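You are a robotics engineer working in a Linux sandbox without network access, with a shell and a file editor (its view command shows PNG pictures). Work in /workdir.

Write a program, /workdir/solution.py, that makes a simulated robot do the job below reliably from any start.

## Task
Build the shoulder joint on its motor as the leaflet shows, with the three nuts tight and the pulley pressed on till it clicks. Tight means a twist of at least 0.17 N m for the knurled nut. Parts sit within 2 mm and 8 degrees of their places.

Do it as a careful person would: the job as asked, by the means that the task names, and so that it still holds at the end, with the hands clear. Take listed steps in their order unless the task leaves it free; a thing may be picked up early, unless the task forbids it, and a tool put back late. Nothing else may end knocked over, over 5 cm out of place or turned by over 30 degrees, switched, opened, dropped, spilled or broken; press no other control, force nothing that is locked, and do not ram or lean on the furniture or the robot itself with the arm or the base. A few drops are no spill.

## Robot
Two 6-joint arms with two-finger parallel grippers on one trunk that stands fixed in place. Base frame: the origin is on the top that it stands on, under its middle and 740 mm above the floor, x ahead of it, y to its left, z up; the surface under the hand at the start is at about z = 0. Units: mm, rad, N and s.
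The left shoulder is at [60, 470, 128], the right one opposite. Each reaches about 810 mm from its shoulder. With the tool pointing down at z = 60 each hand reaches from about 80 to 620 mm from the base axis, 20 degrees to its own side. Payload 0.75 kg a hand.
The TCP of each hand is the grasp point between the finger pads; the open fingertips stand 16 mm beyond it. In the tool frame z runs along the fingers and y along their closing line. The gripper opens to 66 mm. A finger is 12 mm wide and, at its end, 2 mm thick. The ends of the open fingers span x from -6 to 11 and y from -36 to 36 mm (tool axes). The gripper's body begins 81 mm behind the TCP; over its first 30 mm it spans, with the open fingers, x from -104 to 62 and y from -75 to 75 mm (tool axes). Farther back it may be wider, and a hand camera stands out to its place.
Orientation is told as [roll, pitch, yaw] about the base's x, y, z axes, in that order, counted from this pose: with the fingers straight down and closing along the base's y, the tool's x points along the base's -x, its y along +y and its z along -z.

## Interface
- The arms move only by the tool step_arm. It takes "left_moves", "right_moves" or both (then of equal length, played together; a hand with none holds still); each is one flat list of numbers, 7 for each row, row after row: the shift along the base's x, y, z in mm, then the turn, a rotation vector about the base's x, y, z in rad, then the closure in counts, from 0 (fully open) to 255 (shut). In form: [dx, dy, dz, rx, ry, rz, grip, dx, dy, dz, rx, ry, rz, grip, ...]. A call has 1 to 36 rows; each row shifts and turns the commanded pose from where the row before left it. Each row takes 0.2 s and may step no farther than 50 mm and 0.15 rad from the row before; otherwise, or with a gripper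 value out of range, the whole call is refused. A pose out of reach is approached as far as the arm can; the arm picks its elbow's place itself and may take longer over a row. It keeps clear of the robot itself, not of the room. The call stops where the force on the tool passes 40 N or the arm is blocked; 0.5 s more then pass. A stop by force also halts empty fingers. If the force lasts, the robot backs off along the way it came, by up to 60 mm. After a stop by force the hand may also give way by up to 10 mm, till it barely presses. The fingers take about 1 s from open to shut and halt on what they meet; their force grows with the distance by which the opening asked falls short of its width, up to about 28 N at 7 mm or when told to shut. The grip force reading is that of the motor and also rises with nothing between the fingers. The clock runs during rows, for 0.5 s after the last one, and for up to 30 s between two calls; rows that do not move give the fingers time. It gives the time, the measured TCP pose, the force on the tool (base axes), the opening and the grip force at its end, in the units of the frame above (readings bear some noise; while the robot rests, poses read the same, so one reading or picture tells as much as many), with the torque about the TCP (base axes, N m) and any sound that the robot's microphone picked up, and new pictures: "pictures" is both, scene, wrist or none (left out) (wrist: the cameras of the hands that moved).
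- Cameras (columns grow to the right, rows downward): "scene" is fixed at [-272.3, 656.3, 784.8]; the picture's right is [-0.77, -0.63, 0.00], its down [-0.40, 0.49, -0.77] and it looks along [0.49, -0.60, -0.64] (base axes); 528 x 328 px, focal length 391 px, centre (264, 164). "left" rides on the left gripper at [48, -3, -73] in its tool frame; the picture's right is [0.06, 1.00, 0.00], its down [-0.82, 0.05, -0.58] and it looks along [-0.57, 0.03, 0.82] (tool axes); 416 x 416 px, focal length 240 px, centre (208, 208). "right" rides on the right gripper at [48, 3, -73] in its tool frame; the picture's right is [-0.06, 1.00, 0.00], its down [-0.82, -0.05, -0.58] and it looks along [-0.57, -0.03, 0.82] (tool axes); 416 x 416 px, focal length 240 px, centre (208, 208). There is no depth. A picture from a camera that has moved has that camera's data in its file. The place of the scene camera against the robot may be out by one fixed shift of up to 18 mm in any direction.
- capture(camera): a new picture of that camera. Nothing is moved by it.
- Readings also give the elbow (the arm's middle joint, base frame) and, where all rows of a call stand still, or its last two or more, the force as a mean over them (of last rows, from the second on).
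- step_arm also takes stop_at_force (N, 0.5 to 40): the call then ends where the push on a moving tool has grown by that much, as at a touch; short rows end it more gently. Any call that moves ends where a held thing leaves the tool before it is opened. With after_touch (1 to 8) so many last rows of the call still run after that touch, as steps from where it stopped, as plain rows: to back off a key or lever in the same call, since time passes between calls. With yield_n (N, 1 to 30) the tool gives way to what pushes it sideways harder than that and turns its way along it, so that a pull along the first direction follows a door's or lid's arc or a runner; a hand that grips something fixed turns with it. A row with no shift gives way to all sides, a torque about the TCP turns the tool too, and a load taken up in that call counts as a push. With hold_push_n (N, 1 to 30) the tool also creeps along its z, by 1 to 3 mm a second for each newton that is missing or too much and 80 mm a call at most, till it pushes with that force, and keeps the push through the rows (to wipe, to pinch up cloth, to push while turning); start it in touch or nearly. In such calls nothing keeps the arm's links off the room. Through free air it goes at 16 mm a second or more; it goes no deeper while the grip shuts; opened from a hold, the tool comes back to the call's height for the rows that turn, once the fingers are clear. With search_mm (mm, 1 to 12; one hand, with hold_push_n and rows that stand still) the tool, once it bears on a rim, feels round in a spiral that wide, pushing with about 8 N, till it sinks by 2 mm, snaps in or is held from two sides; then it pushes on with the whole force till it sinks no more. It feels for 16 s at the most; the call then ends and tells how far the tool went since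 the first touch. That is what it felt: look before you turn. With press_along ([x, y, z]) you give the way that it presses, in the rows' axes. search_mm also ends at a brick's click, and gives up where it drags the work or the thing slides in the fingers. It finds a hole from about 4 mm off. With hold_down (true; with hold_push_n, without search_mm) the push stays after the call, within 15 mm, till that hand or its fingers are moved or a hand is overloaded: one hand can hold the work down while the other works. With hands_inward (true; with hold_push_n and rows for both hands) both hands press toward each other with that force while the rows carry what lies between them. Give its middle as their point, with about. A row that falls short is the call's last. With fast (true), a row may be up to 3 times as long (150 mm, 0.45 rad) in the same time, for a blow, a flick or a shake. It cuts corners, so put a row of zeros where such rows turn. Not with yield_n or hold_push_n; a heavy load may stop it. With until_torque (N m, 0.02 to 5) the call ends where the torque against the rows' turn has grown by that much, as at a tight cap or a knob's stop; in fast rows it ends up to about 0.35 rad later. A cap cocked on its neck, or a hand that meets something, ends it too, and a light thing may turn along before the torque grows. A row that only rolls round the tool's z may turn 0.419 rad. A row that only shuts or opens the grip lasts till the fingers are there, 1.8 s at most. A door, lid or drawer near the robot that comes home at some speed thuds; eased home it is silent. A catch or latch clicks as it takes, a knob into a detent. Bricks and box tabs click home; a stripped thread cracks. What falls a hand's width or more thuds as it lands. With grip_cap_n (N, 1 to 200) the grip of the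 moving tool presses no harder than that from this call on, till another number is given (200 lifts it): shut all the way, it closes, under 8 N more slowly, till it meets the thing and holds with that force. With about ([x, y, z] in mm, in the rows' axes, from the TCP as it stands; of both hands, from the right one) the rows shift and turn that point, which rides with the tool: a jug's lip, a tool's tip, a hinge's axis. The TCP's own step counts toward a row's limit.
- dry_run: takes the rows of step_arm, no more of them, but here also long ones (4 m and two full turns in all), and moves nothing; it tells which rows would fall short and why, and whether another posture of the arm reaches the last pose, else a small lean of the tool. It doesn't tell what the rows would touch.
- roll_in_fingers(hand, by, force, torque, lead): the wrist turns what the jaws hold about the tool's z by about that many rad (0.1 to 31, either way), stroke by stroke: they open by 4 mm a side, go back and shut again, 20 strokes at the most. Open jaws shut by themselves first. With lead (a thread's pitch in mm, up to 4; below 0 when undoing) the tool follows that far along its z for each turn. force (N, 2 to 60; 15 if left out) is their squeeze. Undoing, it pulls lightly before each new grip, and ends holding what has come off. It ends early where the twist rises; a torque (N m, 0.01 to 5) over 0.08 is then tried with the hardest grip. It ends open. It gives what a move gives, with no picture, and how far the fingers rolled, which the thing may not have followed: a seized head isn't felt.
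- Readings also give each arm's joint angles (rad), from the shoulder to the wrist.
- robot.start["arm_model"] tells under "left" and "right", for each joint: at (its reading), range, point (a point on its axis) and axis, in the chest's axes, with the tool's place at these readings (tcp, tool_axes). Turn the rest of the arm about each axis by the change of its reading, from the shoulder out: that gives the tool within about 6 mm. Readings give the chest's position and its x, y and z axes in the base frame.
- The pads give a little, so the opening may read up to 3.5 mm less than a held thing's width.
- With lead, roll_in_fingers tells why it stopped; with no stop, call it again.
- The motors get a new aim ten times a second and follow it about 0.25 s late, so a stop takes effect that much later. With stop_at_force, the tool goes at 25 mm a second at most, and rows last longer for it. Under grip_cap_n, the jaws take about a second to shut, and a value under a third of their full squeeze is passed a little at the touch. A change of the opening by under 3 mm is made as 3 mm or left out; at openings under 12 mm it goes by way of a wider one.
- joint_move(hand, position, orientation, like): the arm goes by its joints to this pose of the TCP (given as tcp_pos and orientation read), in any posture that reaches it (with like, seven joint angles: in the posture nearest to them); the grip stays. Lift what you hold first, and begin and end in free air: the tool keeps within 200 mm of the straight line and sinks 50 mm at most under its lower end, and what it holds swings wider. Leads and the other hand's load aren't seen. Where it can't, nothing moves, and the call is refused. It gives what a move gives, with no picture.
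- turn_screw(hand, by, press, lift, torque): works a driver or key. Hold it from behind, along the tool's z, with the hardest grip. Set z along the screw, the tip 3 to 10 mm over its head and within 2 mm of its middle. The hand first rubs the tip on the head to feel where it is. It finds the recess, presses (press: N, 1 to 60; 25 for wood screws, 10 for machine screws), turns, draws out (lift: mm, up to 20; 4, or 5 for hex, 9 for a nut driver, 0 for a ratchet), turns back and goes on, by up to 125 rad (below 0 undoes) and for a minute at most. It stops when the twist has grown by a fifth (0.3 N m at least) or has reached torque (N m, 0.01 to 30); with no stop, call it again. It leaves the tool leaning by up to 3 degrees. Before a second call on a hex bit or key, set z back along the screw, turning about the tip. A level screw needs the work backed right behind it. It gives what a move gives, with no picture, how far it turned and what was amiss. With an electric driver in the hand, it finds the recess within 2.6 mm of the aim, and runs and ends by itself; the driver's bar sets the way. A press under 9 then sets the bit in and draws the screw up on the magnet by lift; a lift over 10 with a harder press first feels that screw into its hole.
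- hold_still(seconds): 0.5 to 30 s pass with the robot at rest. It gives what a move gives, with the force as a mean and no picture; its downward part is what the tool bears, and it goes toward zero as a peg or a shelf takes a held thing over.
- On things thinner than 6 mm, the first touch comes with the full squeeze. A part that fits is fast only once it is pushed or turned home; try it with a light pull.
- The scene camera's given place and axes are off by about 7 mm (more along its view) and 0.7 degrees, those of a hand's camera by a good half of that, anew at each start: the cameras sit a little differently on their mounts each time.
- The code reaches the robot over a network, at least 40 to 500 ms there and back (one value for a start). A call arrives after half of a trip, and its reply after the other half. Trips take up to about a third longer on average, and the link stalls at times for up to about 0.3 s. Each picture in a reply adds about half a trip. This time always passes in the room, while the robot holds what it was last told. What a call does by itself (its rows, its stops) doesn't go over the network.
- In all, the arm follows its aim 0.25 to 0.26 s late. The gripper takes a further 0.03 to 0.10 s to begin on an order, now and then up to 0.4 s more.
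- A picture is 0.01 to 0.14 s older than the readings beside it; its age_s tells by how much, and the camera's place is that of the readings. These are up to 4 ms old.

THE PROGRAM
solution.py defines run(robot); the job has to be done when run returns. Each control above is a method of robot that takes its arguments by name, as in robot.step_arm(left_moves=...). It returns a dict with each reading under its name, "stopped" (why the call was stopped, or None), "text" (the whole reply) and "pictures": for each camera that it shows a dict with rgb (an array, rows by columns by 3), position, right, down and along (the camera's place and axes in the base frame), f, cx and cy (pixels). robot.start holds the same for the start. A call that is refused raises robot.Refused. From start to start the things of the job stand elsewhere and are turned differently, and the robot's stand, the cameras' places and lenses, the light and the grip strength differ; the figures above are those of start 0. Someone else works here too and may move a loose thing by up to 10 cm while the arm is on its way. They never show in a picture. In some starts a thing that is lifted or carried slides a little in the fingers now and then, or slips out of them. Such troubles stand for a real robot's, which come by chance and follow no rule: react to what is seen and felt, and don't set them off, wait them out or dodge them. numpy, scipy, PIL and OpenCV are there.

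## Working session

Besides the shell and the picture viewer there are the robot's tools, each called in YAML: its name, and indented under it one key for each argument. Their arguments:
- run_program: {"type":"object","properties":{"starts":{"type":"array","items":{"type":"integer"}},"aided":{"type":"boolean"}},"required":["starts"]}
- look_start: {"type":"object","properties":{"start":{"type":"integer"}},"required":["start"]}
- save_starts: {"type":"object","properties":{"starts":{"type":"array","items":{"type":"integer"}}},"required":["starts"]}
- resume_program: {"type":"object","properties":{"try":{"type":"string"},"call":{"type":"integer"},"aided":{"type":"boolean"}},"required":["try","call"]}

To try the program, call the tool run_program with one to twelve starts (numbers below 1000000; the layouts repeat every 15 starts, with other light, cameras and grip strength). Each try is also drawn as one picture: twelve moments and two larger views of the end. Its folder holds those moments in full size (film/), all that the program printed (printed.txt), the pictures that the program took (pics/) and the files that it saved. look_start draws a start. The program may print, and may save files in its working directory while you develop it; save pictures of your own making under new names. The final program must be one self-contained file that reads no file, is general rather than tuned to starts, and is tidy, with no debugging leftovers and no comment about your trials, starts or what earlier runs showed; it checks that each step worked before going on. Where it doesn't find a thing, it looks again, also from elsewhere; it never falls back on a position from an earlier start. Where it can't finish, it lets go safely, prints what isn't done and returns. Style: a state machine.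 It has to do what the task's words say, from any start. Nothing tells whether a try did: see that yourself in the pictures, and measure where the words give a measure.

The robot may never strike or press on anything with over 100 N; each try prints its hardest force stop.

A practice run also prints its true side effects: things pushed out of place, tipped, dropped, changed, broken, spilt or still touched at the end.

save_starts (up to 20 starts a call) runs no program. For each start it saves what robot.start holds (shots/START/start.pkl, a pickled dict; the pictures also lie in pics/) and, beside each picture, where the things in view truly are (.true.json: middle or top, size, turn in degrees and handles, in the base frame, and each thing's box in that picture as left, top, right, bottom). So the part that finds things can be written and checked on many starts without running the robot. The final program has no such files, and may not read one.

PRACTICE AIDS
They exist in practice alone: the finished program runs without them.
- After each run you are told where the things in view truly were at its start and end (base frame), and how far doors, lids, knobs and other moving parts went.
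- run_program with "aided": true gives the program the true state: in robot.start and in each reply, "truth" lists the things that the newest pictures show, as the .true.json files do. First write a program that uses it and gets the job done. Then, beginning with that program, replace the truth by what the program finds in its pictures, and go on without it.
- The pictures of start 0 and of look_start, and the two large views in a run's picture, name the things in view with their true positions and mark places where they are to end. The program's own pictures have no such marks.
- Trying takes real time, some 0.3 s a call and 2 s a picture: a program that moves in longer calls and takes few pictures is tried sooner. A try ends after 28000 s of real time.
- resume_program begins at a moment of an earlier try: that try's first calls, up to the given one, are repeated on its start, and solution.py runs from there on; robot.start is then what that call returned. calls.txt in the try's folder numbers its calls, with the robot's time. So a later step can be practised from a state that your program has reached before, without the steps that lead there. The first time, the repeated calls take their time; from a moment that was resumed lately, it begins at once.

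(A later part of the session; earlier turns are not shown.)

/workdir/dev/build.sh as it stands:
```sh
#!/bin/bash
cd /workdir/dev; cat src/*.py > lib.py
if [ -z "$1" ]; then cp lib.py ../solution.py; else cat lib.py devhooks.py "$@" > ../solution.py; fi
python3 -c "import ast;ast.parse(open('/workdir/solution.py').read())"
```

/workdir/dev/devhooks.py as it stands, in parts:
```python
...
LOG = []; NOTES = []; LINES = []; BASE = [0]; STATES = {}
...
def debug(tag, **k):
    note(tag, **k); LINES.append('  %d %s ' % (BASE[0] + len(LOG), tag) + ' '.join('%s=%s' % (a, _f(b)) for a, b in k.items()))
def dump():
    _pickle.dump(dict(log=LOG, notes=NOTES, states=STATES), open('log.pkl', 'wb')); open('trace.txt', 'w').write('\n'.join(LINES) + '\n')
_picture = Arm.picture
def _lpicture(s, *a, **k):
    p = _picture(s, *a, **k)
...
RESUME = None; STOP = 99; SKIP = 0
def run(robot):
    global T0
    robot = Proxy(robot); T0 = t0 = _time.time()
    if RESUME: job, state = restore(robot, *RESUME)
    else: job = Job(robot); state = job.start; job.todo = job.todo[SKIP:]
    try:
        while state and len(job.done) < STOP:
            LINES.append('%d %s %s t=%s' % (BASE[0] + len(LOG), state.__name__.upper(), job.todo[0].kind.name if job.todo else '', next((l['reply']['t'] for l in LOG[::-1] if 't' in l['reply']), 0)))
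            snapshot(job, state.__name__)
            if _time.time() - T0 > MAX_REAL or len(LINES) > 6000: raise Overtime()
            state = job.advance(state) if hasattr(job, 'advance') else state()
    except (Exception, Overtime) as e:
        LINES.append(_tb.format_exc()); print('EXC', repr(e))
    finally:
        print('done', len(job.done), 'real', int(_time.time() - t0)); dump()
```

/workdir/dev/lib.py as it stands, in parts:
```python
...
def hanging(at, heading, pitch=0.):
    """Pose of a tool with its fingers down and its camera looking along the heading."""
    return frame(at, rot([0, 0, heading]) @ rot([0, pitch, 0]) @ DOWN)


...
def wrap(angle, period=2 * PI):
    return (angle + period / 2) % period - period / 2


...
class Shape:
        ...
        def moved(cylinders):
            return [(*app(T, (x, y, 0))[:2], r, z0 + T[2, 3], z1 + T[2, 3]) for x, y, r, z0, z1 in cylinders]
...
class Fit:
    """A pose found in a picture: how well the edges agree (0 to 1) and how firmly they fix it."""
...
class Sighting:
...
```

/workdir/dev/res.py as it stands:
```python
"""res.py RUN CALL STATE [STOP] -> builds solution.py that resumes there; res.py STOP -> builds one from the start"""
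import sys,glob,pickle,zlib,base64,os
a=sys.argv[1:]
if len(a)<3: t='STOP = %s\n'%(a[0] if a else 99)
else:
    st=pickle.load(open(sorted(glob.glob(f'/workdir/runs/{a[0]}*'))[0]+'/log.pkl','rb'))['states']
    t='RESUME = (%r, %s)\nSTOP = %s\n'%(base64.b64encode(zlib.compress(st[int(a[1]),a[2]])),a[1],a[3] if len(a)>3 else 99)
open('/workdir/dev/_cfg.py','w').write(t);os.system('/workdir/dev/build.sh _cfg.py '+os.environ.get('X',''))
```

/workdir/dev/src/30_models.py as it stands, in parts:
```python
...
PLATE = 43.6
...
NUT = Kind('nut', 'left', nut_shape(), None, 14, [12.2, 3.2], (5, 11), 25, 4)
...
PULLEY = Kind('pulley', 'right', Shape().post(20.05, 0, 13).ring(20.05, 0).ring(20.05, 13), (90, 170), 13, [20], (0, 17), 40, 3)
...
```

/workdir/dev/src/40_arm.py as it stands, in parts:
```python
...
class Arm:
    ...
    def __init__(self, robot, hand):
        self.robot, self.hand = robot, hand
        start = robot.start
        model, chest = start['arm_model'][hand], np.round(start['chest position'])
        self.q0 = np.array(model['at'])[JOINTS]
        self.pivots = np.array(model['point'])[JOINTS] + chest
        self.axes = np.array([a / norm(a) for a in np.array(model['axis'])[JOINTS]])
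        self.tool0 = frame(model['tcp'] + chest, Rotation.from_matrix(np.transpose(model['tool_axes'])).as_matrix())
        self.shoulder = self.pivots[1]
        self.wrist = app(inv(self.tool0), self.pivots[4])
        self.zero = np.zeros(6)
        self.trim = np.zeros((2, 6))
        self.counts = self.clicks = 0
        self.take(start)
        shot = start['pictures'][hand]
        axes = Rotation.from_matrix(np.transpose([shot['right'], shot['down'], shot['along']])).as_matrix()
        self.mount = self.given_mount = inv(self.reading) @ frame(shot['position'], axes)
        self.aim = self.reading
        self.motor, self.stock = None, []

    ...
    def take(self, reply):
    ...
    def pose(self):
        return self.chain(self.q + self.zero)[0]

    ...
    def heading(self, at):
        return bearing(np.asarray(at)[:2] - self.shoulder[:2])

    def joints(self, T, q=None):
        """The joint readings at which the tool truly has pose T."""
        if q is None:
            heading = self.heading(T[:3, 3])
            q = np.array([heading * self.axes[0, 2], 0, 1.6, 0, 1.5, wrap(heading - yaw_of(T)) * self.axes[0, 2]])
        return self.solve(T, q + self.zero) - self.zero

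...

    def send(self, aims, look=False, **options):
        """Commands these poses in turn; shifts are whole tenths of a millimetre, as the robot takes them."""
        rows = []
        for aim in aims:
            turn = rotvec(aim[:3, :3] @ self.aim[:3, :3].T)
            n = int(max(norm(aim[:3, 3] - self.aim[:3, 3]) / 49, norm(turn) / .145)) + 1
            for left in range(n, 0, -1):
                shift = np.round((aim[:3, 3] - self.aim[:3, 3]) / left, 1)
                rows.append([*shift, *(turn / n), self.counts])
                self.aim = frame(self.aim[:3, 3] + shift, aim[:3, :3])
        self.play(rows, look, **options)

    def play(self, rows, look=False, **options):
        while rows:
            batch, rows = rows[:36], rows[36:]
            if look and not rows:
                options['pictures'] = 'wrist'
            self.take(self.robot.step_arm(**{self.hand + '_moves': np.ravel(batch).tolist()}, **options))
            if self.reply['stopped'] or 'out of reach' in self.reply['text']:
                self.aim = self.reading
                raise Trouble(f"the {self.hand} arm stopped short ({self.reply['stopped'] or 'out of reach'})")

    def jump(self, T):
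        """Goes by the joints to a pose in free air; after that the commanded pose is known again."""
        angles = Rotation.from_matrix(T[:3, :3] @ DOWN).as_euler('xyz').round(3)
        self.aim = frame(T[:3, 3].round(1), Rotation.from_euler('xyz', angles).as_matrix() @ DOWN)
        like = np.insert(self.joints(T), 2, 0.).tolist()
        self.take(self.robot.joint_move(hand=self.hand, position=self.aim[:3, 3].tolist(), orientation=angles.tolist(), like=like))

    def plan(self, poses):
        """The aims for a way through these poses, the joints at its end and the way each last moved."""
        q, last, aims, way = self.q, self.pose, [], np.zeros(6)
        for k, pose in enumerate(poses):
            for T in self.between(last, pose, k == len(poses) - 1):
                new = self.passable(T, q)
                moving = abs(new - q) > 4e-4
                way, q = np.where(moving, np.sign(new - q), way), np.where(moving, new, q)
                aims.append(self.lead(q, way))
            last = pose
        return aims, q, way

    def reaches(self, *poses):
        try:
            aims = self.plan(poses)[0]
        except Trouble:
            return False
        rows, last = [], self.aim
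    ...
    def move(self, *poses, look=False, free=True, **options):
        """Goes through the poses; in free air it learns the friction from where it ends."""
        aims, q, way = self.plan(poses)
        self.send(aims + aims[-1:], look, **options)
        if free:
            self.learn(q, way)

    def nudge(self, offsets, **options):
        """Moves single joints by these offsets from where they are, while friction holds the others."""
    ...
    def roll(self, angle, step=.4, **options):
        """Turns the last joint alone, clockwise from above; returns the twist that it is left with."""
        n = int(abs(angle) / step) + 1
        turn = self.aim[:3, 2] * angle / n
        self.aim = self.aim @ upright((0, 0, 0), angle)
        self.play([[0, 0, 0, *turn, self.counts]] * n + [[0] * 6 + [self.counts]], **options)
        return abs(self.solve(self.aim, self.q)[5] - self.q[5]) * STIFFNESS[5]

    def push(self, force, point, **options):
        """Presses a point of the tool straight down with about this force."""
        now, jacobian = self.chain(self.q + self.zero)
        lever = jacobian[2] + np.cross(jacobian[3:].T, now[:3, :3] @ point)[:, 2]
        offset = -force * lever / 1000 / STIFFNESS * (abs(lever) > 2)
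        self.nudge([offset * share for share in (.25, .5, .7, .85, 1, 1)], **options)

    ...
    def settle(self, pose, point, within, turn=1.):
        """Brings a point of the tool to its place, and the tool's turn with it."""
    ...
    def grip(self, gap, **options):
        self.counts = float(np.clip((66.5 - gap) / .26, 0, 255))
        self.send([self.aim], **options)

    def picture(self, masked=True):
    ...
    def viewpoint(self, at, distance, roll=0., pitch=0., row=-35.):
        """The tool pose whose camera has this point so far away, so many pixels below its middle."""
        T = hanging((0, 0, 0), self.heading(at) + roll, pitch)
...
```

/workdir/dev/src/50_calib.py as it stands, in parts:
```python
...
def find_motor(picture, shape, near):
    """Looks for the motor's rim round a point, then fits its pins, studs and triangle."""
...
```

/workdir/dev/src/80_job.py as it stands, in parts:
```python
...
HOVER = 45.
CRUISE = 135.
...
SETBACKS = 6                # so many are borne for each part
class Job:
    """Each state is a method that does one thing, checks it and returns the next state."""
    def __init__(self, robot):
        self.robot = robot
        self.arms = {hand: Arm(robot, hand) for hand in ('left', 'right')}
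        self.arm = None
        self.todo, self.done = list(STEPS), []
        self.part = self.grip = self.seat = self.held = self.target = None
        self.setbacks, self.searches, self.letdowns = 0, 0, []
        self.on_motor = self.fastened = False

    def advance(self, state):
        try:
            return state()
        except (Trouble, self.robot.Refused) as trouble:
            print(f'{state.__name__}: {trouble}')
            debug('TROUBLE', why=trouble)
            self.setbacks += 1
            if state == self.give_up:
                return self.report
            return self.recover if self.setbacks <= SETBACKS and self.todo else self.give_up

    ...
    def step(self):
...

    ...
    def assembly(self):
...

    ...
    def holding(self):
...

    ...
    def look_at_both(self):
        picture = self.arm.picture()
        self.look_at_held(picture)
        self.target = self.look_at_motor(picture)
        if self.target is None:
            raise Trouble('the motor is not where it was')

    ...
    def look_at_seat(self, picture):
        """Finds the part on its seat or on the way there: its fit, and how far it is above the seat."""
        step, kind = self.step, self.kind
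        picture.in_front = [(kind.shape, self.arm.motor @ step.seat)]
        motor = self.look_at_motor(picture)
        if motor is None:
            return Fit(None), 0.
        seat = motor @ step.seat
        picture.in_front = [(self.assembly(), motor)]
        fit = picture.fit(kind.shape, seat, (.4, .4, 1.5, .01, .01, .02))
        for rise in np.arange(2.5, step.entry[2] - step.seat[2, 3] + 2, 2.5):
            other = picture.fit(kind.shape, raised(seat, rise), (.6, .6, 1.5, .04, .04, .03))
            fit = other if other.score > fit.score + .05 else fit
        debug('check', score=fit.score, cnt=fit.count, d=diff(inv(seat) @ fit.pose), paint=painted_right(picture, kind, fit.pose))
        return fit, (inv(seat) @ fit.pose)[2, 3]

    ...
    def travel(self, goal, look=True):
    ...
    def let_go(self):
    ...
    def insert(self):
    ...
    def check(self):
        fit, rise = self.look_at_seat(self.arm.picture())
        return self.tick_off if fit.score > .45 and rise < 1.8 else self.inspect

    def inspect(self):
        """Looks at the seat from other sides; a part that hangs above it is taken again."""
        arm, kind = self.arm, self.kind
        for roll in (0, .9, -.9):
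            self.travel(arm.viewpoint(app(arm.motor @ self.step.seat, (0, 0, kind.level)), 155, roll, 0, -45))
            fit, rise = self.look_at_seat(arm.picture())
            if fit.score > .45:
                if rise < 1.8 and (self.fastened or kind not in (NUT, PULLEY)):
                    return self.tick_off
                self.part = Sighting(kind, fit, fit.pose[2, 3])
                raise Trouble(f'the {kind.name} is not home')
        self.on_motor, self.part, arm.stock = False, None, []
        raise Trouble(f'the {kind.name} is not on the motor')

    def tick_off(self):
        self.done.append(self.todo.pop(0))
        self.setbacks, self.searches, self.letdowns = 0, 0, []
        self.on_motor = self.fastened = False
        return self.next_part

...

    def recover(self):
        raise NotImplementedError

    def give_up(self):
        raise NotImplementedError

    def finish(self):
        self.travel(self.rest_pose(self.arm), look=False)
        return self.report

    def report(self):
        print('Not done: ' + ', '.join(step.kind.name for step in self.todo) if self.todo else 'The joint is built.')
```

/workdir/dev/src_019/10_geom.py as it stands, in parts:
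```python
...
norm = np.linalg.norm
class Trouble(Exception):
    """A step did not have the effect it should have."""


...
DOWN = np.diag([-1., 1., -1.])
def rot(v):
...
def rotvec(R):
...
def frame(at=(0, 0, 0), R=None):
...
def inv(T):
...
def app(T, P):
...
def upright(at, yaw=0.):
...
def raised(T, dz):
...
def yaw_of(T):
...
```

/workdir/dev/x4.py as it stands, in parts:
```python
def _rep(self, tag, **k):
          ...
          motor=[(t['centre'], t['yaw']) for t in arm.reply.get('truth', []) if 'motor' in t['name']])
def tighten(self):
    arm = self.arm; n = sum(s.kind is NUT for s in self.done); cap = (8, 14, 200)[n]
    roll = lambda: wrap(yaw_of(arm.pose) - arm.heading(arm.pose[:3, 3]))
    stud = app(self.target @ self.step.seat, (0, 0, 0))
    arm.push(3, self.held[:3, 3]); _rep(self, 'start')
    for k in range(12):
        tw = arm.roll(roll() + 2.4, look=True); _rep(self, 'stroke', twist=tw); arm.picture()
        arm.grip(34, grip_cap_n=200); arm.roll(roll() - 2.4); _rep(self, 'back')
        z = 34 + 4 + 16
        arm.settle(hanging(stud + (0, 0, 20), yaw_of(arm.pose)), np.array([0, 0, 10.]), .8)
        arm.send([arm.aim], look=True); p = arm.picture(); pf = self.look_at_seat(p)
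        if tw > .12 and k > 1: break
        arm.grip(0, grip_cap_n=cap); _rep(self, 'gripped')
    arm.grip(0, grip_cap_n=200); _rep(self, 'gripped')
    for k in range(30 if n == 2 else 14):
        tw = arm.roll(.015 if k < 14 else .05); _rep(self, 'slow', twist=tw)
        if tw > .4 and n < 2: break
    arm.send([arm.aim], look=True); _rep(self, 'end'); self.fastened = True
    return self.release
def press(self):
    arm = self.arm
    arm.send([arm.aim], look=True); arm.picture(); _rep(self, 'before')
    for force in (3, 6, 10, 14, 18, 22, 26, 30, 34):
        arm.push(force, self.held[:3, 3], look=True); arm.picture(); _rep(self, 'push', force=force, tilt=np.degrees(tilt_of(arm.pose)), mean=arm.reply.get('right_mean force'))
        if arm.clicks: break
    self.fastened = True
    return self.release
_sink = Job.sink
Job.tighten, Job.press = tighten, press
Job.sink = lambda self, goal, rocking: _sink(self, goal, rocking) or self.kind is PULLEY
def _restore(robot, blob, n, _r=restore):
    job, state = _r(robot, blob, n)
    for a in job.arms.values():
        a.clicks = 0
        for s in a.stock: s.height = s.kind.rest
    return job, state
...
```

```bash
cd /workdir/dev; python3 - <<'E'
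def sub(f,a,b):
    s=open(f).read();assert s.count(a)==1,(f,a,s.count(a));open(f,'w').write(s.replace(a,b))
sub('devhooks.py',"""    _pickle.dump(dict(log=LOG, notes=NOTES, states=STATES), open('log.pkl', 'wb')); open('trace.txt', 'w').write('\\n'.join(LINES) + '\\n')""",
"""    open('trace.txt', 'w').write('\\n'.join(LINES) + '\\n'); _pickle.dump(dict(log=LOG, notes=NOTES, states=STATES), open('log.pkl', 'wb'))""")
sub('src/10_geom.py','''    """A step did not have the effect it should have."""
''','''    """A step did not have the effect it should have; remedy is the state that can put it right, if one is known."""

    def __init__(self, what, remedy=None):
        super().__init__(what)
        self.remedy = remedy
''')
f='src/40_arm.py'
s=open(f).read();a=s.index('    def send(');b=s.index('    def plan(')
s=s[:a]+'''    def play(self, rows, look=False, **options):
        """Runs rows of six numbers and keeps track of the commanded pose."""
        while rows:
            batch, rows = rows[:36], rows[36:]
            if look and not rows:
                options['pictures'] = 'wrist'
            moves = [float(v) for row in batch for v in (*row, self.counts)]
            self.take(self.robot.step_arm(**{self.hand + '_moves': moves}, **options))
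            for row in batch:
                self.aim = frame(self.aim[:3, 3] + row[:3], rot(row[3:]) @ self.aim[:3, :3])
            if self.reply['stopped'] or 'out of reach' in self.reply['text']:
                self.aim, self.astray = self.reading, True
                raise Trouble(f"the {self.hand} arm stopped short ({self.reply['stopped'] or 'out of reach'})")

    def send(self, aims, **options):
        """Commands these poses in turn; shifts are whole tenths of a millimetre, as the robot takes them."""
        rows, at, R = [], self.aim[:3, 3], self.aim[:3, :3]
        for aim in aims:
            turn, R = rotvec(aim[:3, :3] @ R.T), aim[:3, :3]
            n = int(max(norm(aim[:3, 3] - at) / 49, norm(turn) / .145)) + 1
            for left in range(n, 0, -1):
                shift = np.round((aim[:3, 3] - at) / left, 1)
                rows.append(np.r_[shift, turn / n])
                at = at + shift
        self.play(rows, **options)

    def jump(self, T):
        """Goes by the joints to a pose in free air; after that the commanded pose is known again."""
        at, angles = T[:3, 3].round(1), Rotation.from_matrix(T[:3, :3] @ DOWN).as_euler('xyz').round(3)
        like = np.insert(self.joints(T), 2, 0.).tolist()
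        self.take(self.robot.joint_move(hand=self.hand, position=at.tolist(), orientation=angles.tolist(), like=like))
        self.aim, self.astray = frame(at, Rotation.from_euler('xyz', angles).as_matrix() @ DOWN), False

'''+s[b:]
s=s.replace("self.send(aims + aims[-1:], look, **options)","self.send(aims + aims[-1:], look=look, **options)")
s=s.replace("""        turn = self.aim[:3, 2] * angle / n
        self.aim = self.aim @ upright((0, 0, 0), angle)
        self.play([[0, 0, 0, *turn, self.counts]] * n + [[0] * 6 + [self.counts]], **options)
""","""        self.play([np.r_[0, 0, 0, self.aim[:3, 2] * angle / n]] * n + [np.zeros(6)], **options)
""")
s=s.replace("        self.aim = self.reading\n        self.motor","        self.aim, self.astray = self.reading, True\n        self.motor")
open(f,'w').write(s)

f='src/80_job.py'
sub(f,"""            debug('TROUBLE', why=trouble)
            self.setbacks += 1
""","""            debug('TROUBLE', why=str(trouble))
            self.setbacks, self.remedy = self.setbacks + 1, getattr(trouble, 'remedy', None)
""")
sub(f,"self.part = self.grip = self.seat = self.held = self.target = None","self.part = self.grip = self.seat = self.held = self.target = self.remedy = None")
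sub(f,"raise Trouble('the motor is not where it was')","raise Trouble('the motor is not where it was', self.relocate)")
sub(f,"""            return Fit(None), 0.
""","""            return None, 0.
""")
sub(f,"return self.tick_off if fit.score > .45 and rise < 1.8 else self.inspect","return self.tick_off if fit and fit.score > .45 and rise < 1.8 else self.inspect")
s=open(f).read();a=s.index('    def inspect(');b=s.index('    def tick_off(')
s=s[:a]+'''    def inspect(self):
        """Looks at the seat from other sides; a part that hangs above it is taken again."""
        arm, kind, fits = self.arm, self.kind, []
        for roll in (0, .9, -.9):
            self.travel(arm.viewpoint(app(arm.motor @ self.step.seat, (0, 0, kind.level)), 155, roll, 0, -45))
            fit, rise = self.look_at_seat(arm.picture())
            fits.append(fit)
            if fit and fit.score > .45:
                if rise < 1.8 and (self.fastened or kind not in (NUT, PULLEY)):
                    return self.tick_off
                self.part = Sighting(kind, fit, fit.pose[2, 3])
                raise Trouble(f'the {kind.name} is not home', self.plan_grip)
        if not any(fits):
            raise Trouble('the motor is not where it was', self.relocate)
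        self.on_motor = False
        raise Trouble(f'the {kind.name} is not on the motor', self.survey)

'''+s[b:]
a=s.index('    def recover(');b=s.index('    def finish(')
s=s[:a]+'''    def recover(self):
        """Backs off into free air."""
        arm = self.arm or self.arms['left']
        if self.held is not None and (self.threaded or not self.holding()):
            self.let_go()
        elif arm.pose[2, 3] < CRUISE:
            arm.move(raised(arm.pose, 12), raised(arm.pose, min(HOVER, CRUISE + 15 - arm.pose[2, 3])), free=False)
        if arm.astray:
            arm.jump(raised(arm.pose, 10))
        self.threaded = False
        return self.remedy or self.resume

    def resume(self):
        if self.arm is None:
            return self.start
        if self.holding():
            return self.carry
        self.held, self.arm.counts = None, 0
        return self.inspect if self.on_motor else self.next_part

    def relocate(self):
        """Finds the motor again after it has been moved."""
        arm, old = self.arm, self.arm.motor
        for roll in (0, .8, -.8):
            self.travel(arm.viewpoint(old[:3, 3], 270, roll, 0, -90))
            fit = find_motor(arm.picture(), self.assembly(), old[:3, 3])
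            debug('relocate', score=fit.score)
            if fit.score > .42:
                change = upright((*fit.pose[:2, 3], PLATE), yaw_of(fit.pose)) @ inv(old)
                for other in self.arms.values():
                    other.motor = None if other.motor is None else change @ other.motor
                return self.resume
        raise Trouble('the motor was not found', self.relocate)

    def give_up(self):
        """Sets down what the fingers hold, where it came from, and moves clear."""
        arm = self.arm or self.arms['left']
        if self.holding() and not self.threaded:
            home = self.part.pose @ inv(self.held)
            self.travel(raised(home, HOVER))
            arm.move(raised(home, 1), free=False)
        if self.held is not None:
            self.let_go()
        self.arm = arm
        return self.finish

'''+s[b:]
s=s.replace("self.on_motor = self.fastened = False","self.on_motor = self.threaded = self.fastened = False")
s=s.replace("""            if state == self.give_up:
                return self.report
            return self.recover if self.setbacks <= SETBACKS and self.todo else self.give_up""","""            if state in (self.give_up, self.finish):
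                return self.report
            return self.recover if self.setbacks <= SETBACKS else self.give_up""")
s+='''

def run(robot):
    job = Job(robot)
    state = job.start
    while state:
        state = job.advance(state)
'''
open(f,'w').write(s)
sub('x4.py',"a.clicks = 0","a.clicks = 0; a.astray = False")
sub('x4.py',"    arm.push(3,","    self.threaded = True; arm.push(3,")
E
X=x4.py python3 res.py 019_start7 168 choose
```

```text
(no output)
```

resume_program:
  try: "019_start7"
  call: 168
  aided: true

```text
start 7: the program ran to its end; ended at 819 s after 272 calls; force stops 0; side effects: none; picture: runs/021_start7/film.png
truly, at the start (base frame, mm): shoulder motor middle [188.0, 17.0, 43.0], turned -83.0 degrees; brass roller middle [28.0, 312.0, 19.0], turned -96.0 degrees; brass roller middle [23.0, 263.0, 19.0], turned -96.0 degrees; brass roller middle [18.0, 213.0, 19.0], turned -96.0 degrees; brass roller middle [12.0, 163.0, 19.0], turned -96.0 degrees; brass roller middle [78.0, 307.0, 19.0], turned -96.0 degrees; brass roller middle [73.0, 257.0, 19.0], turned -96.0 degrees; spacer sleeve middle [67.0, 208.0, 23.0], turned -96.0 degrees; spacer sleeve middle [62.0, 158.0, 23.0], turned -96.0 degrees; spacer sleeve middle [128.0, 302.0, 23.0], turned -96.0 degrees; nylon washer middle [112.0, 153.0, 17.0], turned -96.0 degrees; orange cam middle [321.0, 118.0, 5.0], turned -89.0 degrees; orange lobed disc middle [126.0, -114.0, 5.0], turned -99.0 degrees; blue cam middle [364.0, 61.0, 5.0], turned -70.0 degrees; blue lobed disc middle [112.0, -273.0, 5.0], turned -102.0 degrees; three-armed cover middle [325.0, -167.0, 9.0], turned -70.0 degrees
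truly, at the end (base frame, mm): shoulder motor middle [178.0, 16.0, 43.0], turned -77.0 degrees; brass roller middle [28.0, 313.0, 19.0], turned -96.0 degrees; brass roller middle [23.0, 264.0, 19.0], turned -96.0 degrees; brass roller middle [18.0, 214.0, 19.0], turned -96.0 degrees; brass roller middle [13.0, 164.0, 19.0], turned -96.0 degrees; brass roller middle [77.0, 308.0, 19.0], turned -96.0 degrees; brass roller middle [72.0, 259.0, 19.0], turned -96.0 degrees; spacer sleeve middle [220.0, 56.0, 59.0], turned -62.0 degrees; nylon washer middle [112.0, 154.0, 17.0], turned -96.0 degrees; orange cam middle [321.0, 118.0, 5.0], turned -89.0 degrees; orange lobed disc middle [126.0, -114.0, 5.0], turned -99.0 degrees; blue cam middle [364.0, 61.0, 5.0], turned -70.0 degrees; blue lobed disc middle [112.0, -273.0, 5.0], turned -102.0 degrees; output hub middle [178.0, 16.0, 74.0], turned -147.0 degrees; three-armed cover middle [181.0, 2.0, 81.0], turned -76.0 degrees; knurled nut middle [204.0, 158.0, 7.0], turned -109.0 degrees
insert: the nut does not go on
insert: the nut does not go on
recover: the left arm stopped short (stopped in row 6 (left hand): the held thing left the tool; the commanded pose is now the measured one)
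inspect: the nut is not on the motor
insert: the nut does not go on
insert: the nut does not go on
insert: the nut does not go on
Not done: nut, nut, pulley
done 6 real 1268
```

```bash
cd /workdir/runs; ls -d 02*; cut -c1-250 021_start7/trace.txt | head -230
```

```text
020_start7
021_start7
168 CHOOSE nut t=0
168 PLAN_GRIP nut t=0
  169 choose kind=nut cost=7.79 at=[296.46 337.25 -0.17] roll=-0.36 lean=0.00
169 APPROACH nut t=0
  170 refit score=0.74 cnt=166 d=[-0.77 0.53 0.00 -0.00 -0.00 -0.00] z=-0.16 paint=True
170 TAKE nut t=355.6
  172 refit score=0.72 cnt=168 d=[-0.23 -0.11 0.06 -0.00 0.01 0.00] z=-0.11 paint=True
  175 take gap=23.70 force=28.90 off=[-0.23 0.01 -0.61]
  176 held score=0.60 cnt=113 d=[-0.18 0.12 -0.16 -0.03 0.36 0.00] gap=23.70
176 CARRY nut t=364.8
  177 held score=0.83 cnt=113 d=[0.09 -0.03 -0.36 -0.13 0.20 -0.00] gap=23.70
  177 motor score=0.79 cnt=647 d=[-0.28 1.01 -0.02 -0.26 -0.20 0.12]
177 ALIGN nut t=370.7
  178 held score=0.77 cnt=113 d=[-0.13 -0.04 0.09 -0.12 0.25 0.00] gap=23.70
  178 motor score=0.81 cnt=513 d=[-0.34 0.82 -0.00 -0.30 -0.08 0.10]
  181 hover off=[0.26 -0.42 1.91]
181 INSERT nut t=375.8
  182 sink off=[1.23 -0.11 1.91] z=41.51 Fz=1.30
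  183 sink off=[0.50 -0.59 -0.52] z=39.08 Fz=-0.70
183 TIGHTEN nut t=378.6
  184 start off=[0.50 -0.45 5.08] F=[2.4, -8.1, 9.9] Tz=0.03 gap=23.40 gf=29.00 q6=-0.02 t=380.60 motor=[([188.0, 17.0, 43.0], -83.0)]
  185 stroke twist=0.08 off=[0.74 -0.61 4.55] F=[-1.7, 1.7, 7.9] Tz=0.15 gap=23.40 gf=28.90 q6=-2.44 t=382.80 motor=[([188.0, 17.0, 43.0], -83.0)]
  187 back off=[-0.78 1.46 -4.28] F=[0.4, 0.9, 0.6] Tz=-0.11 gap=33.30 gf=0.10 q6=2.34 t=387.10 motor=[([188.0, 17.0, 43.0], -83.0)]
  189 motor score=0.75 cnt=823 d=[0.20 0.19 -0.09 -0.07 -0.12 -0.05]
  189 check score=0.73 cnt=168 d=[0.50 -0.03 4.82 -0.98 0.54 -0.00] paint=True
  190 gripped off=[1.82 -1.66 2.10] F=[3.7, -10.4, 0.3] Tz=-0.05 gap=23.70 gf=8.00 q6=2.34 t=390.70 motor=[([188.0, 17.0, 43.0], -83.0)]
  191 stroke twist=0.08 off=[1.82 0.49 2.48] F=[2.9, -13.0, 0.5] Tz=0.11 gap=23.70 gf=7.90 q6=-2.45 t=393.90 motor=[([188.0, 17.0, 43.0], -83.0)]
  193 back off=[1.89 -1.12 2.92] F=[2.7, -10.5, -0.5] Tz=-0.08 gap=33.90 gf=0.10 q6=2.33 t=398.20 motor=[([188.0, 17.0, 43.0], -83.0)]
  195 motor score=0.76 cnt=828 d=[0.19 -0.09 -0.10 -0.00 -0.14 -0.01]
  195 check score=0.71 cnt=168 d=[0.56 -0.08 4.20 -1.22 0.83 -0.00] paint=True
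  196 gripped off=[0.18 -0.63 0.68] F=[-3.0, 7.0, -0.7] Tz=0.03 gap=24.00 gf=6.00 q6=2.33 t=401.60 motor=[([188.0, 17.0, 43.0], -83.0)]
  197 stroke twist=0.06 off=[0.69 -0.71 -1.66] F=[1.8, -8.4, 4.8] Tz=0.12 gap=24.00 gf=5.70 q6=-2.45 t=404.80 motor=[([188.0, 17.0, 43.0], -83.0)]
  199 back off=[1.00 -1.32 -2.13] F=[0.2, -0.3, 0.8] Tz=-0.07 gap=33.90 gf=0.00 q6=2.33 t=409.10 motor=[([188.0, 17.0, 43.0], -83.0)]
  201 motor score=0.76 cnt=826 d=[0.40 0.23 -0.10 -0.01 -0.11 -0.03]
  201 check score=0.68 cnt=168 d=[0.56 -0.11 3.45 -1.12 0.69 -0.00] paint=True
  202 gripped off=[0.43 -1.01 2.19] F=[1.3, -1.4, 0.0] Tz=0.02 gap=24.00 gf=5.90 q6=2.33 t=412.70 motor=[([188.0, 17.0, 43.0], -83.0)]
  203 stroke twist=0.06 off=[1.16 -0.47 2.57] F=[2.7, -14.2, 0.5] Tz=0.13 gap=24.00 gf=5.40 q6=-2.45 t=415.90 motor=[([188.0, 17.0, 43.0], -83.0)]
  205 back off=[1.55 -2.04 4.01] F=[2.6, -11.1, 0.7] Tz=-0.10 gap=33.90 gf=0.10 q6=2.34 t=420.40 motor=[([188.0, 17.0, 43.0], -83.0)]
  209 motor score=0.77 cnt=825 d=[0.04 0.07 -0.19 0.01 -0.10 -0.03]
  209 check score=0.70 cnt=167 d=[0.48 -0.05 2.53 -1.19 0.84 -0.00] paint=True
  210 gripped off=[-0.36 -0.15 -1.22] F=[-3.6, 5.6, 0.1] Tz=0.03 gap=24.00 gf=4.90 q6=2.34 t=425.80 motor=[([188.0, 17.0, 43.0], -83.0)]
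  211 stroke twist=0.03 off=[0.03 -1.12 -3.70] F=[1.3, -9.1, 3.7] Tz=0.12 gap=24.00 gf=4.90 q6=-2.45 t=429.00 motor=[([188.0, 17.0, 43.0], -83.0)]
  213 back off=[0.18 2.44 -4.35] F=[0.6, 0.7, -0.6] Tz=-0.10 gap=33.90 gf=0.00 q6=2.34 t=433.30 motor=[([188.0, 17.0, 43.0], -83.0)]
  216 motor score=0.75 cnt=824 d=[0.12 0.23 -0.14 0.06 -0.12 -0.09]
  216 check score=0.72 cnt=168 d=[0.59 -0.08 1.98 -1.20 0.56 -0.00] paint=True
  217 gripped off=[2.10 -2.06 2.03] F=[1.8, -5.6, 0.4] Tz=-0.03 gap=24.00 gf=4.80 q6=2.33 t=437.70 motor=[([188.0, 17.0, 43.0], -83.0)]
  218 stroke twist=0.06 off=[1.59 0.55 2.49] F=[0.1, -3.5, -4.3] Tz=0.13 gap=24.00 gf=4.90 q6=-2.45 t=440.90 motor=[([188.0, 17.0, 43.0], -83.0)]
  220 back off=[2.18 -1.48 3.86] F=[1.9, -8.9, 0.3] Tz=-0.15 gap=33.90 gf=0.20 q6=2.33 t=445.40 motor=[([188.0, 17.0, 43.0], -83.0)]
  222 motor score=0.76 cnt=823 d=[0.10 0.15 -0.22 -0.00 -0.13 -0.08]
  222 check score=0.68 cnt=167 d=[0.45 0.24 0.82 -0.20 0.23 -0.00] paint=True
  223 gripped off=[-0.94 -0.10 -1.80] F=[-2.0, 7.0, 0.6] Tz=0.12 gap=24.00 gf=5.20 q6=2.32 t=448.80 motor=[([188.0, 17.0, 43.0], -83.0)]
  224 stroke twist=0.03 off=[1.87 0.87 -2.74] F=[0.8, -3.7, 1.4] Tz=0.14 gap=24.00 gf=4.30 q6=-2.46 t=452.00 motor=[([188.0, 17.0, 43.0], -83.0)]
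  226 back off=[-0.06 -1.36 -3.33] F=[1.4, -4.2, 1.3] Tz=-0.09 gap=33.90 gf=0.00 q6=2.33 t=456.30 motor=[([188.0, 17.0, 43.0], -83.0)]
  235 motor score=0.75 cnt=820 d=[0.25 0.18 0.03 0.04 -0.15 -0.03]
  235 check score=0.69 cnt=167 d=[0.46 0.21 0.17 -0.18 0.24 -0.00] paint=True
  236 gripped off=[-0.25 -0.03 0.81] F=[1.2, -4.4, 0.0] Tz=0.10 gap=24.00 gf=7.90 q6=2.31 t=466.70 motor=[([188.0, 17.0, 43.0], -83.0)]
  237 stroke twist=0.04 off=[1.41 0.02 2.59] F=[2.4, -9.8, 1.6] Tz=0.10 gap=24.00 gf=8.80 q6=-2.46 t=469.90 motor=[([188.0, 17.0, 43.0], -83.0)]
  239 back off=[0.47 -1.29 2.51] F=[1.3, -3.6, -1.3] Tz=-0.09 gap=33.90 gf=0.00 q6=2.33 t=474.40 motor=[([188.0, 17.0, 43.0], -83.0)]
  246 motor score=0.77 cnt=815 d=[0.08 0.01 -0.00 0.06 -0.12 -0.19]
  246 check score=0.70 cnt=167 d=[0.54 0.17 -0.37 -0.22 0.18 -0.00] paint=True
  247 gripped off=[0.93 -0.85 -0.62] F=[1.3, -5.9, 2.2] Tz=0.06 gap=24.00 gf=5.70 q6=2.30 t=483.00 motor=[([188.0, 17.0, 43.0], -83.0)]
  248 stroke twist=0.02 off=[7.65 5.02 0.58] F=[3.2, -12.5, -1.7] Tz=0.22 gap=18.00 gf=3.90 q6=-2.46 t=486.30 motor=[([184.0, 17.0, 43.0], -87.0)]
  250 back off=[0.55 -2.64 -1.85] F=[0.2, 0.7, 1.3] Tz=-0.15 gap=33.60 gf=1.00 q6=2.33 t=490.80 motor=[([183.0, 17.0, 43.0], -86.0)]
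  259 motor score=0.75 cnt=840 d=[-0.60 -4.30 -0.13 0.00 -0.12 -2.62]
  259 check score=0.71 cnt=141 d=[0.47 0.16 -0.86 -0.15 0.21 -0.00] paint=True
  260 gripped off=[-0.29 -7.03 -0.12] F=[-1.6, 0.6, 0.1] Tz=0.06 gap=24.30 gf=6.80 q6=2.30 t=501.50 motor=[([183.0, 17.0, 43.0], -86.0)]
  261 stroke twist=0.05 off=[3.69 -3.10 1.69] F=[1.3, -11.1, -3.5] Tz=0.17 gap=24.00 gf=5.90 q6=-2.44 t=504.70 motor=[([183.0, 17.0, 43.0], -86.0)]
  263 back off=[0.65 -1.68 1.46] F=[1.4, -10.1, 0.0] Tz=-0.08 gap=34.20 gf=1.30 q6=2.35 t=509.20 motor=[([183.0, 17.0, 43.0], -86.0)]
  272 motor score=0.74 cnt=827 d=[-0.77 -4.52 -0.21 0.04 -0.06 -2.42]
  272 check score=0.66 cnt=141 d=[0.56 0.18 -0.85 -0.14 0.24 -0.00] paint=True
  273 gripped off=[-0.14 -6.23 -2.41] F=[-2.3, 0.3, -0.4] Tz=0.07 gap=24.60 gf=7.50 q6=2.32 t=520.00 motor=[([183.0, 17.0, 43.0], -86.0)]
  274 stroke twist=0.04 off=[5.08 -1.53 0.22] F=[-1.3, -1.2, -3.8] Tz=0.18 gap=23.10 gf=7.40 q6=-2.40 t=523.80 motor=[([183.0, 17.0, 43.0], -86.0)]
  276 back off=[0.84 -1.17 -0.65] F=[-2.3, 4.4, -1.7] Tz=-0.16 gap=34.50 gf=0.30 q6=2.39 t=528.30 motor=[([183.0, 16.0, 43.0], -85.0)]
  285 motor score=0.73 cnt=827 d=[-0.43 -4.65 -0.16 0.08 -0.06 -2.19]
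  285 check score=0.69 cnt=139 d=[0.60 0.10 -0.65 -0.11 0.21 -0.00] paint=True
  286 gripped off=[0.27 -6.05 -1.09] F=[-3.4, 5.9, -0.2] Tz=0.06 gap=24.60 gf=7.60 q6=2.35 t=539.30 motor=[([183.0, 16.0, 43.0], -85.0)]
  287 stroke twist=0.01 off=[4.53 -1.63 0.26] F=[-0.4, -6.7, -0.7] Tz=0.15 gap=23.70 gf=6.60 q6=-2.39 t=542.50 motor=[([183.0, 16.0, 43.0], -85.0)]
  289 back off=[2.51 0.70 0.92] F=[-0.4, -1.5, 0.8] Tz=-0.08 gap=34.20 gf=1.30 q6=2.40 t=547.00 motor=[([179.0, 13.0, 43.0], -80.0)]
  291 motor score=0.28 cnt=843 d=[3.51 -9.61 -5.05 -0.14 -0.01 -0.47]
  292 gripped off=[-0.75 -1.85 -2.28] F=[-0.9, -2.6, 6.8] Tz=0.04 gap=24.90 gf=7.40 q6=2.40 t=550.60 motor=[([179.0, 13.0, 43.0], -80.0)]
  293 gripped off=[-0.75 -1.85 -2.38] F=[-0.1, -4.7, 9.1] Tz=0.08 gap=24.30 gf=27.70 q6=2.40 t=552.00 motor=[([179.0, 13.0, 43.0], -80.0)]
  294 slow twist=0.05 off=[-0.72 -1.87 -2.37] F=[-0.7, -2.7, 5.5] Tz=0.17 gap=24.30 gf=27.20 q6=2.39 t=553.00 motor=[([179.0, 13.0, 43.0], -80.0)]
  295 slow twist=0.05 off=[-0.71 -1.77 -2.37] F=[-0.8, -3.9, 7.8] Tz=0.14 gap=24.30 gf=27.30 q6=2.37 t=554.00 motor=[([179.0, 13.0, 43.0], -80.0)]
  296 slow twist=0.06 off=[-0.60 -1.69 -2.37] F=[0.0, -1.8, 4.9] Tz=0.14 gap=24.30 gf=27.70 q6=2.36 t=555.00 motor=[([179.0, 13.0, 43.0], -80.0)]
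  297 slow twist=0.04 off=[-0.59 -1.62 -2.27] F=[-2.7, 10.0, -0.1] Tz=0.17 gap=24.30 gf=27.00 q6=2.34 t=556.00 motor=[([179.0, 13.0, 43.0], -80.0)]
  298 slow twist=0.00 off=[-0.52 -1.56 -2.38] F=[-3.2, 11.0, -0.3] Tz=0.14 gap=24.30 gf=26.80 q6=2.32 t=557.00 motor=[([179.0, 13.0, 43.0], -80.0)]
  299 slow twist=0.03 off=[-0.42 -1.47 -2.38] F=[-2.4, 4.5, 2.2] Tz=0.17 gap=24.30 gf=27.30 q6=2.31 t=558.00 motor=[([179.0, 13.0, 43.0], -80.0)]
  300 slow twist=0.04 off=[-0.51 -1.46 -2.38] F=[-2.1, 4.8, 2.6] Tz=0.17 gap=24.30 gf=27.40 q6=2.30 t=559.00 motor=[([179.0, 13.0, 43.0], -80.0)]
  301 slow twist=0.03 off=[-0.47 -1.38 -2.30] F=[-1.2, 1.6, 3.8] Tz=0.17 gap=24.00 gf=27.00 q6=2.28 t=560.00 motor=[([179.0, 13.0, 43.0], -80.0)]
  302 slow twist=0.03 off=[-0.48 -1.37 -2.30] F=[-0.5, -2.5, 4.9] Tz=0.16 gap=24.00 gf=27.30 q6=2.27 t=561.00 motor=[([179.0, 13.0, 43.0], -80.0)]
  303 slow twist=0.02 off=[-0.37 -1.32 -2.29] F=[-1.2, -2.5, 4.9] Tz=0.16 gap=24.00 gf=26.90 q6=2.25 t=562.00 motor=[([179.0, 13.0, 43.0], -80.0)]
  304 slow twist=0.03 off=[-0.36 -1.24 -2.30] F=[-0.9, -2.8, 5.3] Tz=0.14 gap=24.00 gf=27.50 q6=2.24 t=563.00 motor=[([179.0, 13.0, 43.0], -80.0)]
  305 slow twist=0.04 off=[-0.25 -1.13 -2.29] F=[-0.3, -2.5, 5.7] Tz=0.16 gap=24.00 gf=26.70 q6=2.22 t=564.00 motor=[([179.0, 13.0, 43.0], -80.0)]
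  306 slow twist=0.04 off=[-0.14 -1.17 -2.29] F=[0.1, -5.5, 6.1] Tz=0.14 gap=24.00 gf=26.60 q6=2.21 t=565.00 motor=[([179.0, 13.0, 43.0], -80.0)]
  307 slow twist=0.03 off=[-0.09 -0.81 -2.29] F=[-3.3, 5.1, 0.9] Tz=0.15 gap=24.00 gf=27.00 q6=2.18 t=566.00 motor=[([179.0, 13.0, 43.0], -80.0)]
  308 end off=[-0.09 -0.81 -2.29] F=[-2.8, 5.5, 0.1] Tz=0.17 gap=24.00 gf=26.90 q6=2.18 t=566.80 motor=[([179.0, 13.0, 43.0], -80.0)]
308 RELEASE nut t=566.8
311 CHECK nut t=571.2
  312 motor score=0.30 cnt=1293 d=[1.31 -9.80 -6.89 0.01 0.06 1.68]
312 INSPECT nut t=572.6
  313 motor score=0.74 cnt=946 d=[2.47 -8.58 0.02 0.10 -0.20 3.18]
  313 check score=0.55 cnt=171 d=[-0.04 0.03 -0.19 -0.14 -0.04 0.00] paint=True
313 TICK_OFF nut t=578.5
313 NEXT_PART nut t=578.5
313 CHOOSE nut t=578.5
313 PLAN_GRIP nut t=578.5
  314 choose kind=nut cost=16.08 at=[310.12 231.89 -0.19] roll=-0.81 lean=0.00
314 APPROACH nut t=578.5
  315 refit score=0.63 cnt=167 d=[-0.41 0.18 0.14 -0.01 0.00 0.00] z=-0.05 paint=True
315 TAKE nut t=584.0
  317 refit score=0.77 cnt=168 d=[-0.28 0.19 -0.14 0.00 0.01 -0.00] z=-0.19 paint=True
  320 take gap=24.00 force=28.80 off=[0.16 -0.38 0.08]
  321 held score=0.78 cnt=115 d=[-0.12 -0.01 -0.40 0.06 0.37 0.00] gap=24.00
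321 CARRY nut t=592.9
  322 held score=0.63 cnt=115 d=[-0.06 -0.01 -0.01 0.07 0.23 0.00] gap=24.00
  322 motor score=0.68 cnt=846 d=[2.32 -9.78 -0.89 -0.18 -0.23 3.07]
322 ALIGN nut t=597.2
  323 held score=0.72 cnt=115 d=[-0.22 -0.04 0.08 -0.07 0.59 0.00] gap=24.00
  323 motor score=0.64 cnt=673 d=[2.58 -9.11 -0.80 0.12 -0.33 3.13]
  326 hover off=[-0.01 0.36 3.18]
326 INSERT nut t=602.5
  327 sink off=[0.72 0.31 1.05] z=40.65 Fz=1.90
  328 sink off=[0.68 0.30 1.05] z=40.65 Fz=2.70
  329 rock off=[1.11 0.42 1.04] z=40.64 Fz=-1.80
  330 rock off=[0.26 0.60 1.02] z=40.62 Fz=2.80
  331 rock off=[0.79 -0.04 1.12] z=40.72 Fz=0.30
  332 rock off=[0.84 0.70 1.01] z=40.61 Fz=5.80
  333 rock off=[0.02 0.13 1.01] z=40.61 Fz=4.00
  334 rock off=[1.16 0.21 1.01] z=40.61 Fz=-2.50
  335 rock off=[0.54 0.72 1.10] z=40.70 Fz=5.30
  336 rock off=[0.24 0.12 1.21] z=40.81 Fz=-3.40
  336 TROUBLE why=the nut does not go on
336 RECOVER nut t=621.4
337 RESUME nut t=623.4
337 CARRY nut t=623.4
  338 held score=0.65 cnt=111 d=[-1.01 0.01 -0.02 0.03 -0.66 -0.00] gap=23.40
  338 motor score=0.67 cnt=857 d=[2.34 -9.25 -0.85 -0.17 -0.27 2.91]
338 ALIGN nut t=625.1
  339 held score=0.74 cnt=111 d=[-0.13 -0.02 0.00 -0.03 0.14 -0.00] gap=23.40
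  339 motor score=0.66 cnt=647 d=[2.52 -9.24 -0.77 0.18 -0.27 2.95]
  343 hover off=[0.09 0.43 2.86]
343 INSERT nut t=631.4
  344 sink off=[-0.30 0.26 1.05] z=40.65 Fz=5.10
  345 sink off=[-0.30 0.26 1.05] z=40.65 Fz=6.50
  346 rock off=[-0.28 0.21 1.05] z=40.65 Fz=-1.50
  347 rock off=[-0.31 0.27 1.05] z=40.65 Fz=-4.20
  348 rock off=[-0.37 0.20 1.06] z=40.66 Fz=4.80
  349 rock off=[-0.21 0.26 1.05] z=40.65 Fz=-6.40
  350 rock off=[-0.40 0.22 1.05] z=40.65 Fz=2.80
  351 rock off=[-0.31 0.16 1.06] z=40.66 Fz=0.70
  352 rock off=[-0.35 0.20 1.05] z=40.65 Fz=-6.50
  353 rock off=[-0.48 0.13 1.05] z=40.65 Fz=4.80
  353 TROUBLE why=the nut does not go on
353 RECOVER nut t=650.3
    354 step_arm says: stopped in row 6 (left hand): the held thing left the tool; the commanded pose is now the measured one
  354 TROUBLE why=the left arm stopped short (stopped in row 6 (left hand): the held thing left the tool; the commanded pose is now the measured one)
354 RECOVER nut t=652.4
358 RESUME nut t=657.5
358 INSPECT nut t=657.5
  359 motor score=0.19 cnt=1243 d=[0.04 -1.35 -1.80 0.02 0.16 -1.48]
  360 motor score=0.23 cnt=1289 d=[-0.72 -5.51 -2.34 -0.03 -0.13 2.00]
  361 motor score=0.48 cnt=1535 d=[-1.00 -9.81 0.51 0.11 -0.32 -0.65]
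  361 check score=0.10 cnt=171 d=[-0.10 0.01 -0.49 -0.01 -0.05 -0.00] paint=True
  361 TROUBLE why=the nut is not on the motor
361 RECOVER nut t=668.4
361 SURVEY nut t=668.4
  366 stock items=[('washer', 115, 154, 0.96), ('roller', 31, 314, 0.88), ('nut', 206, 154, 0.85), ('roller', 25, 265, 0.85), ('roller', 21, 214, 0.85), ('roller', 15, 165, 0.84), ('orange cam', 323, 117, 0.84), ('roller', 75, 259, 0.83), ('blue cam'
366 CHOOSE nut t=691.0
366 PLAN_GRIP nut t=691.0
  367 choose kind=nut cost=0.04 at=[206.40 154.81 -0.00] roll=-0.09 lean=0.00
367 APPROACH nut t=691.0
  368 refit score=0.63 cnt=166 d=[-0.87 1.12 -0.42 -0.01 0.01 -0.00] z=-0.43 paint=True
368 TAKE nut t=697.5
  370 refit score=0.73 cnt=168 d=[-0.13 -0.24 0.31 0.00 0.01 0.00] z=-0.12 paint=True
  371 take gap=23.70 force=28.70 off=[0.23 0.39 -0.22]
  372 held score=0.77 cnt=113 d=[0.11 0.10 -0.16 0.10 0.36 0.00] gap=23.70
372 CARRY nut t=704.0
  373 held score=0.66 cnt=113 d=[-0.18 -0.07 0.10 -0.05 0.57 -0.00] gap=23.70
  373 motor score=0.46 cnt=901 d=[-1.00 -10.40 -1.09 -0.11 -0.05 1.54]
373 ALIGN nut t=707.4
  374 held score=0.69 cnt=113 d=[-0.03 -0.00 -0.09 -0.04 0.45 -0.00] gap=23.70
  374 motor score=0.50 cnt=771 d=[-1.10 -10.35 -1.19 -0.04 0.02 2.06]
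  382 hover off=[1.55 3.04 9.92]
382 INSERT nut t=717.6
  383 sink off=[1.76 2.81 11.75] z=51.35 Fz=9.70
  384 rock off=[1.89 2.33 11.88] z=51.48 Fz=6.90
  385 rock off=[0.71 2.38 11.96] z=51.56 Fz=5.10
  386 rock off=[1.00 1.97 12.13] z=51.73 Fz=8.70
  387 rock off=[0.82 1.75 12.33] z=51.93 Fz=-2.10
  388 rock off=[0.19 1.01 12.37] z=51.97 Fz=6.10
  389 rock off=[1.25 0.50 12.41] z=52.01 Fz=7.10
  390 rock off=[-1.00 0.59 12.49] z=52.09 Fz=-0.60
  391 rock off=[0.15 -0.44 12.87] z=52.47 Fz=6.70
  391 TROUBLE why=the nut does not go on
391 RECOVER nut t=735.1
392 RESUME nut t=737.1
392 CARRY nut t=737.1
  393 held score=0.62 cnt=110 d=[0.14 0.11 3.19 1.06 0.28 -0.00] gap=23.40
  393 motor score=0.48 cnt=865 d=[-1.08 -10.36 -1.20 -0.13 -0.06 2.17]
393 ALIGN nut t=739.3
  394 held score=0.70 cnt=110 d=[0.01 0.04 -0.10 0.02 0.90 0.00] gap=23.40
  394 motor score=0.46 cnt=761 d=[-1.11 -10.49 -1.29 -0.06 0.04 1.53]
  402 hover off=[2.67 3.81 9.91]
402 INSERT nut t=749.9
  403 sink off=[2.77 3.77 11.57] z=51.17 Fz=13.50
  404 rock off=[3.41 3.64 11.73] z=51.33 Fz=10.10
  405 rock off=[3.38 3.72 11.62] z=51.22 Fz=10.50
  406 rock off=[4.48 3.39 11.61] z=51.21 Fz=10.40
  407 rock off=[4.61 3.62 11.50] z=51.10 Fz=9.60
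  408 rock off=[3.69 4.17 11.57] z=51.17 Fz=8.50
  409 rock off=[5.37 4.26 11.05] z=50.65 Fz=12.70
  410 rock off=[3.86 5.30 10.89] z=50.49 Fz=10.20
  411 rock off=[4.05 5.45 10.75] z=50.35 Fz=9.80
  411 TROUBLE why=the nut does not go on
411 RECOVER nut t=767.4
412 RESUME nut t=769.4
412 CARRY nut t=769.4
  413 held score=0.58 cnt=106 d=[-0.49 0.10 3.53 2.11 3.37 0.00] gap=23.10
  413 motor score=0.48 cnt=851 d=[-0.80 -10.34 -1.19 -0.07 -0.09 2.40]
413 ALIGN nut t=772.0
  414 held score=0.74 cnt=106 d=[-0.24 0.09 0.15 0.43 0.81 0.00] gap=23.10
  414 motor score=0.41 cnt=808 d=[-0.43 -10.89 -2.12 -0.12 -0.01 1.34]
  422 hover off=[2.60 6.97 12.75]
422 INSERT nut t=782.6
  423 sink off=[2.84 6.36 14.36] z=53.96 Fz=15.80
  424 rock off=[3.77 6.35 14.29] z=53.89 Fz=13.70
  425 rock off=[3.67 7.05 13.97] z=53.57 Fz=9.60
  426 rock off=[3.89 7.45 13.47] z=53.07 Fz=10.00
  427 rock off=[4.53 8.24 13.07] z=52.67 Fz=11.20
  428 rock off=[3.70 8.55 12.68] z=52.28 Fz=7.80
```

```bash
cd /workdir/dev; python3 - <<'E'
s=open('x4.py').read();a=s.index('def tighten');b=s.index('def press')
s=s[:a]+'''def tighten(self):
    arm = self.arm; self.threaded = True
    roll = lambda: wrap(yaw_of(arm.pose) - arm.heading(arm.pose[:3, 3]))
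    stud = app(self.target @ self.step.seat, (0, 0, 0)); rise = 6
    arm.nudge([np.zeros(6)]); _rep(self, 'start')
    for k in range(12):
        try:
            if rise > .6: tw = arm.roll(roll() + 2.4)
            else: tw = arm.roll(min(roll() + 1.6, 4), .1, until_torque=.06)
        except Trouble: _rep(self, 'stop'); break
        _rep(self, 'stroke', twist=tw)
        arm.nudge([np.zeros(6)]); arm.grip(42); arm.roll(roll() - 2.4, look=True); _rep(self, 'back')
        fit, rise = self.look_at_seat(arm.picture())
        arm.settle(hanging((*fit.pose[:2, 3], stud[2] + 21), yaw_of(arm.pose)), np.array([1, 0, 10.]), 1)
        arm.nudge([np.zeros(6)]); arm.grip(0); _rep(self, 'gripped')
    arm.send([arm.aim], look=True); _rep(self, 'seen'); arm.picture()
    for k in range(24):
        tw = arm.roll(.015, look=k % 3 == 2); _rep(self, 'slow', twist=tw)
    for k in range(3):
        tw = arm.roll(-.01); _rep(self, 'unwind', twist=tw)
    try: arm.roll(.3, .02, until_torque=.2, look=True)
    except Trouble: pass
    _rep(self, 'until'); self.fastened = True
    arm.grip(42); self.held = None; arm.send([raised(arm.aim, dz) for dz in (10, 25, 45, 60, 60)]); arm.jump(raised(arm.pose, 10))
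    self.done.append(self.todo.pop(0)); self.todo = self.todo[-1:]; self.threaded = self.fastened = self.on_motor = False
    self.relocate()
    return self.next_part
'''+s[b:]
s=s.replace("Job.sink = lambda self, goal, rocking: _sink(self, goal, rocking) or self.kind is PULLEY","Job.sink = lambda self, goal, rocking: _sink(self, goal, rocking) or self.kind in (PULLEY, NUT)\nSETBACKS = 0")
open('x4.py','w').write(s)
E
X=x4.py python3 res.py 019_start7 168 choose
```

```text
(no output)
```

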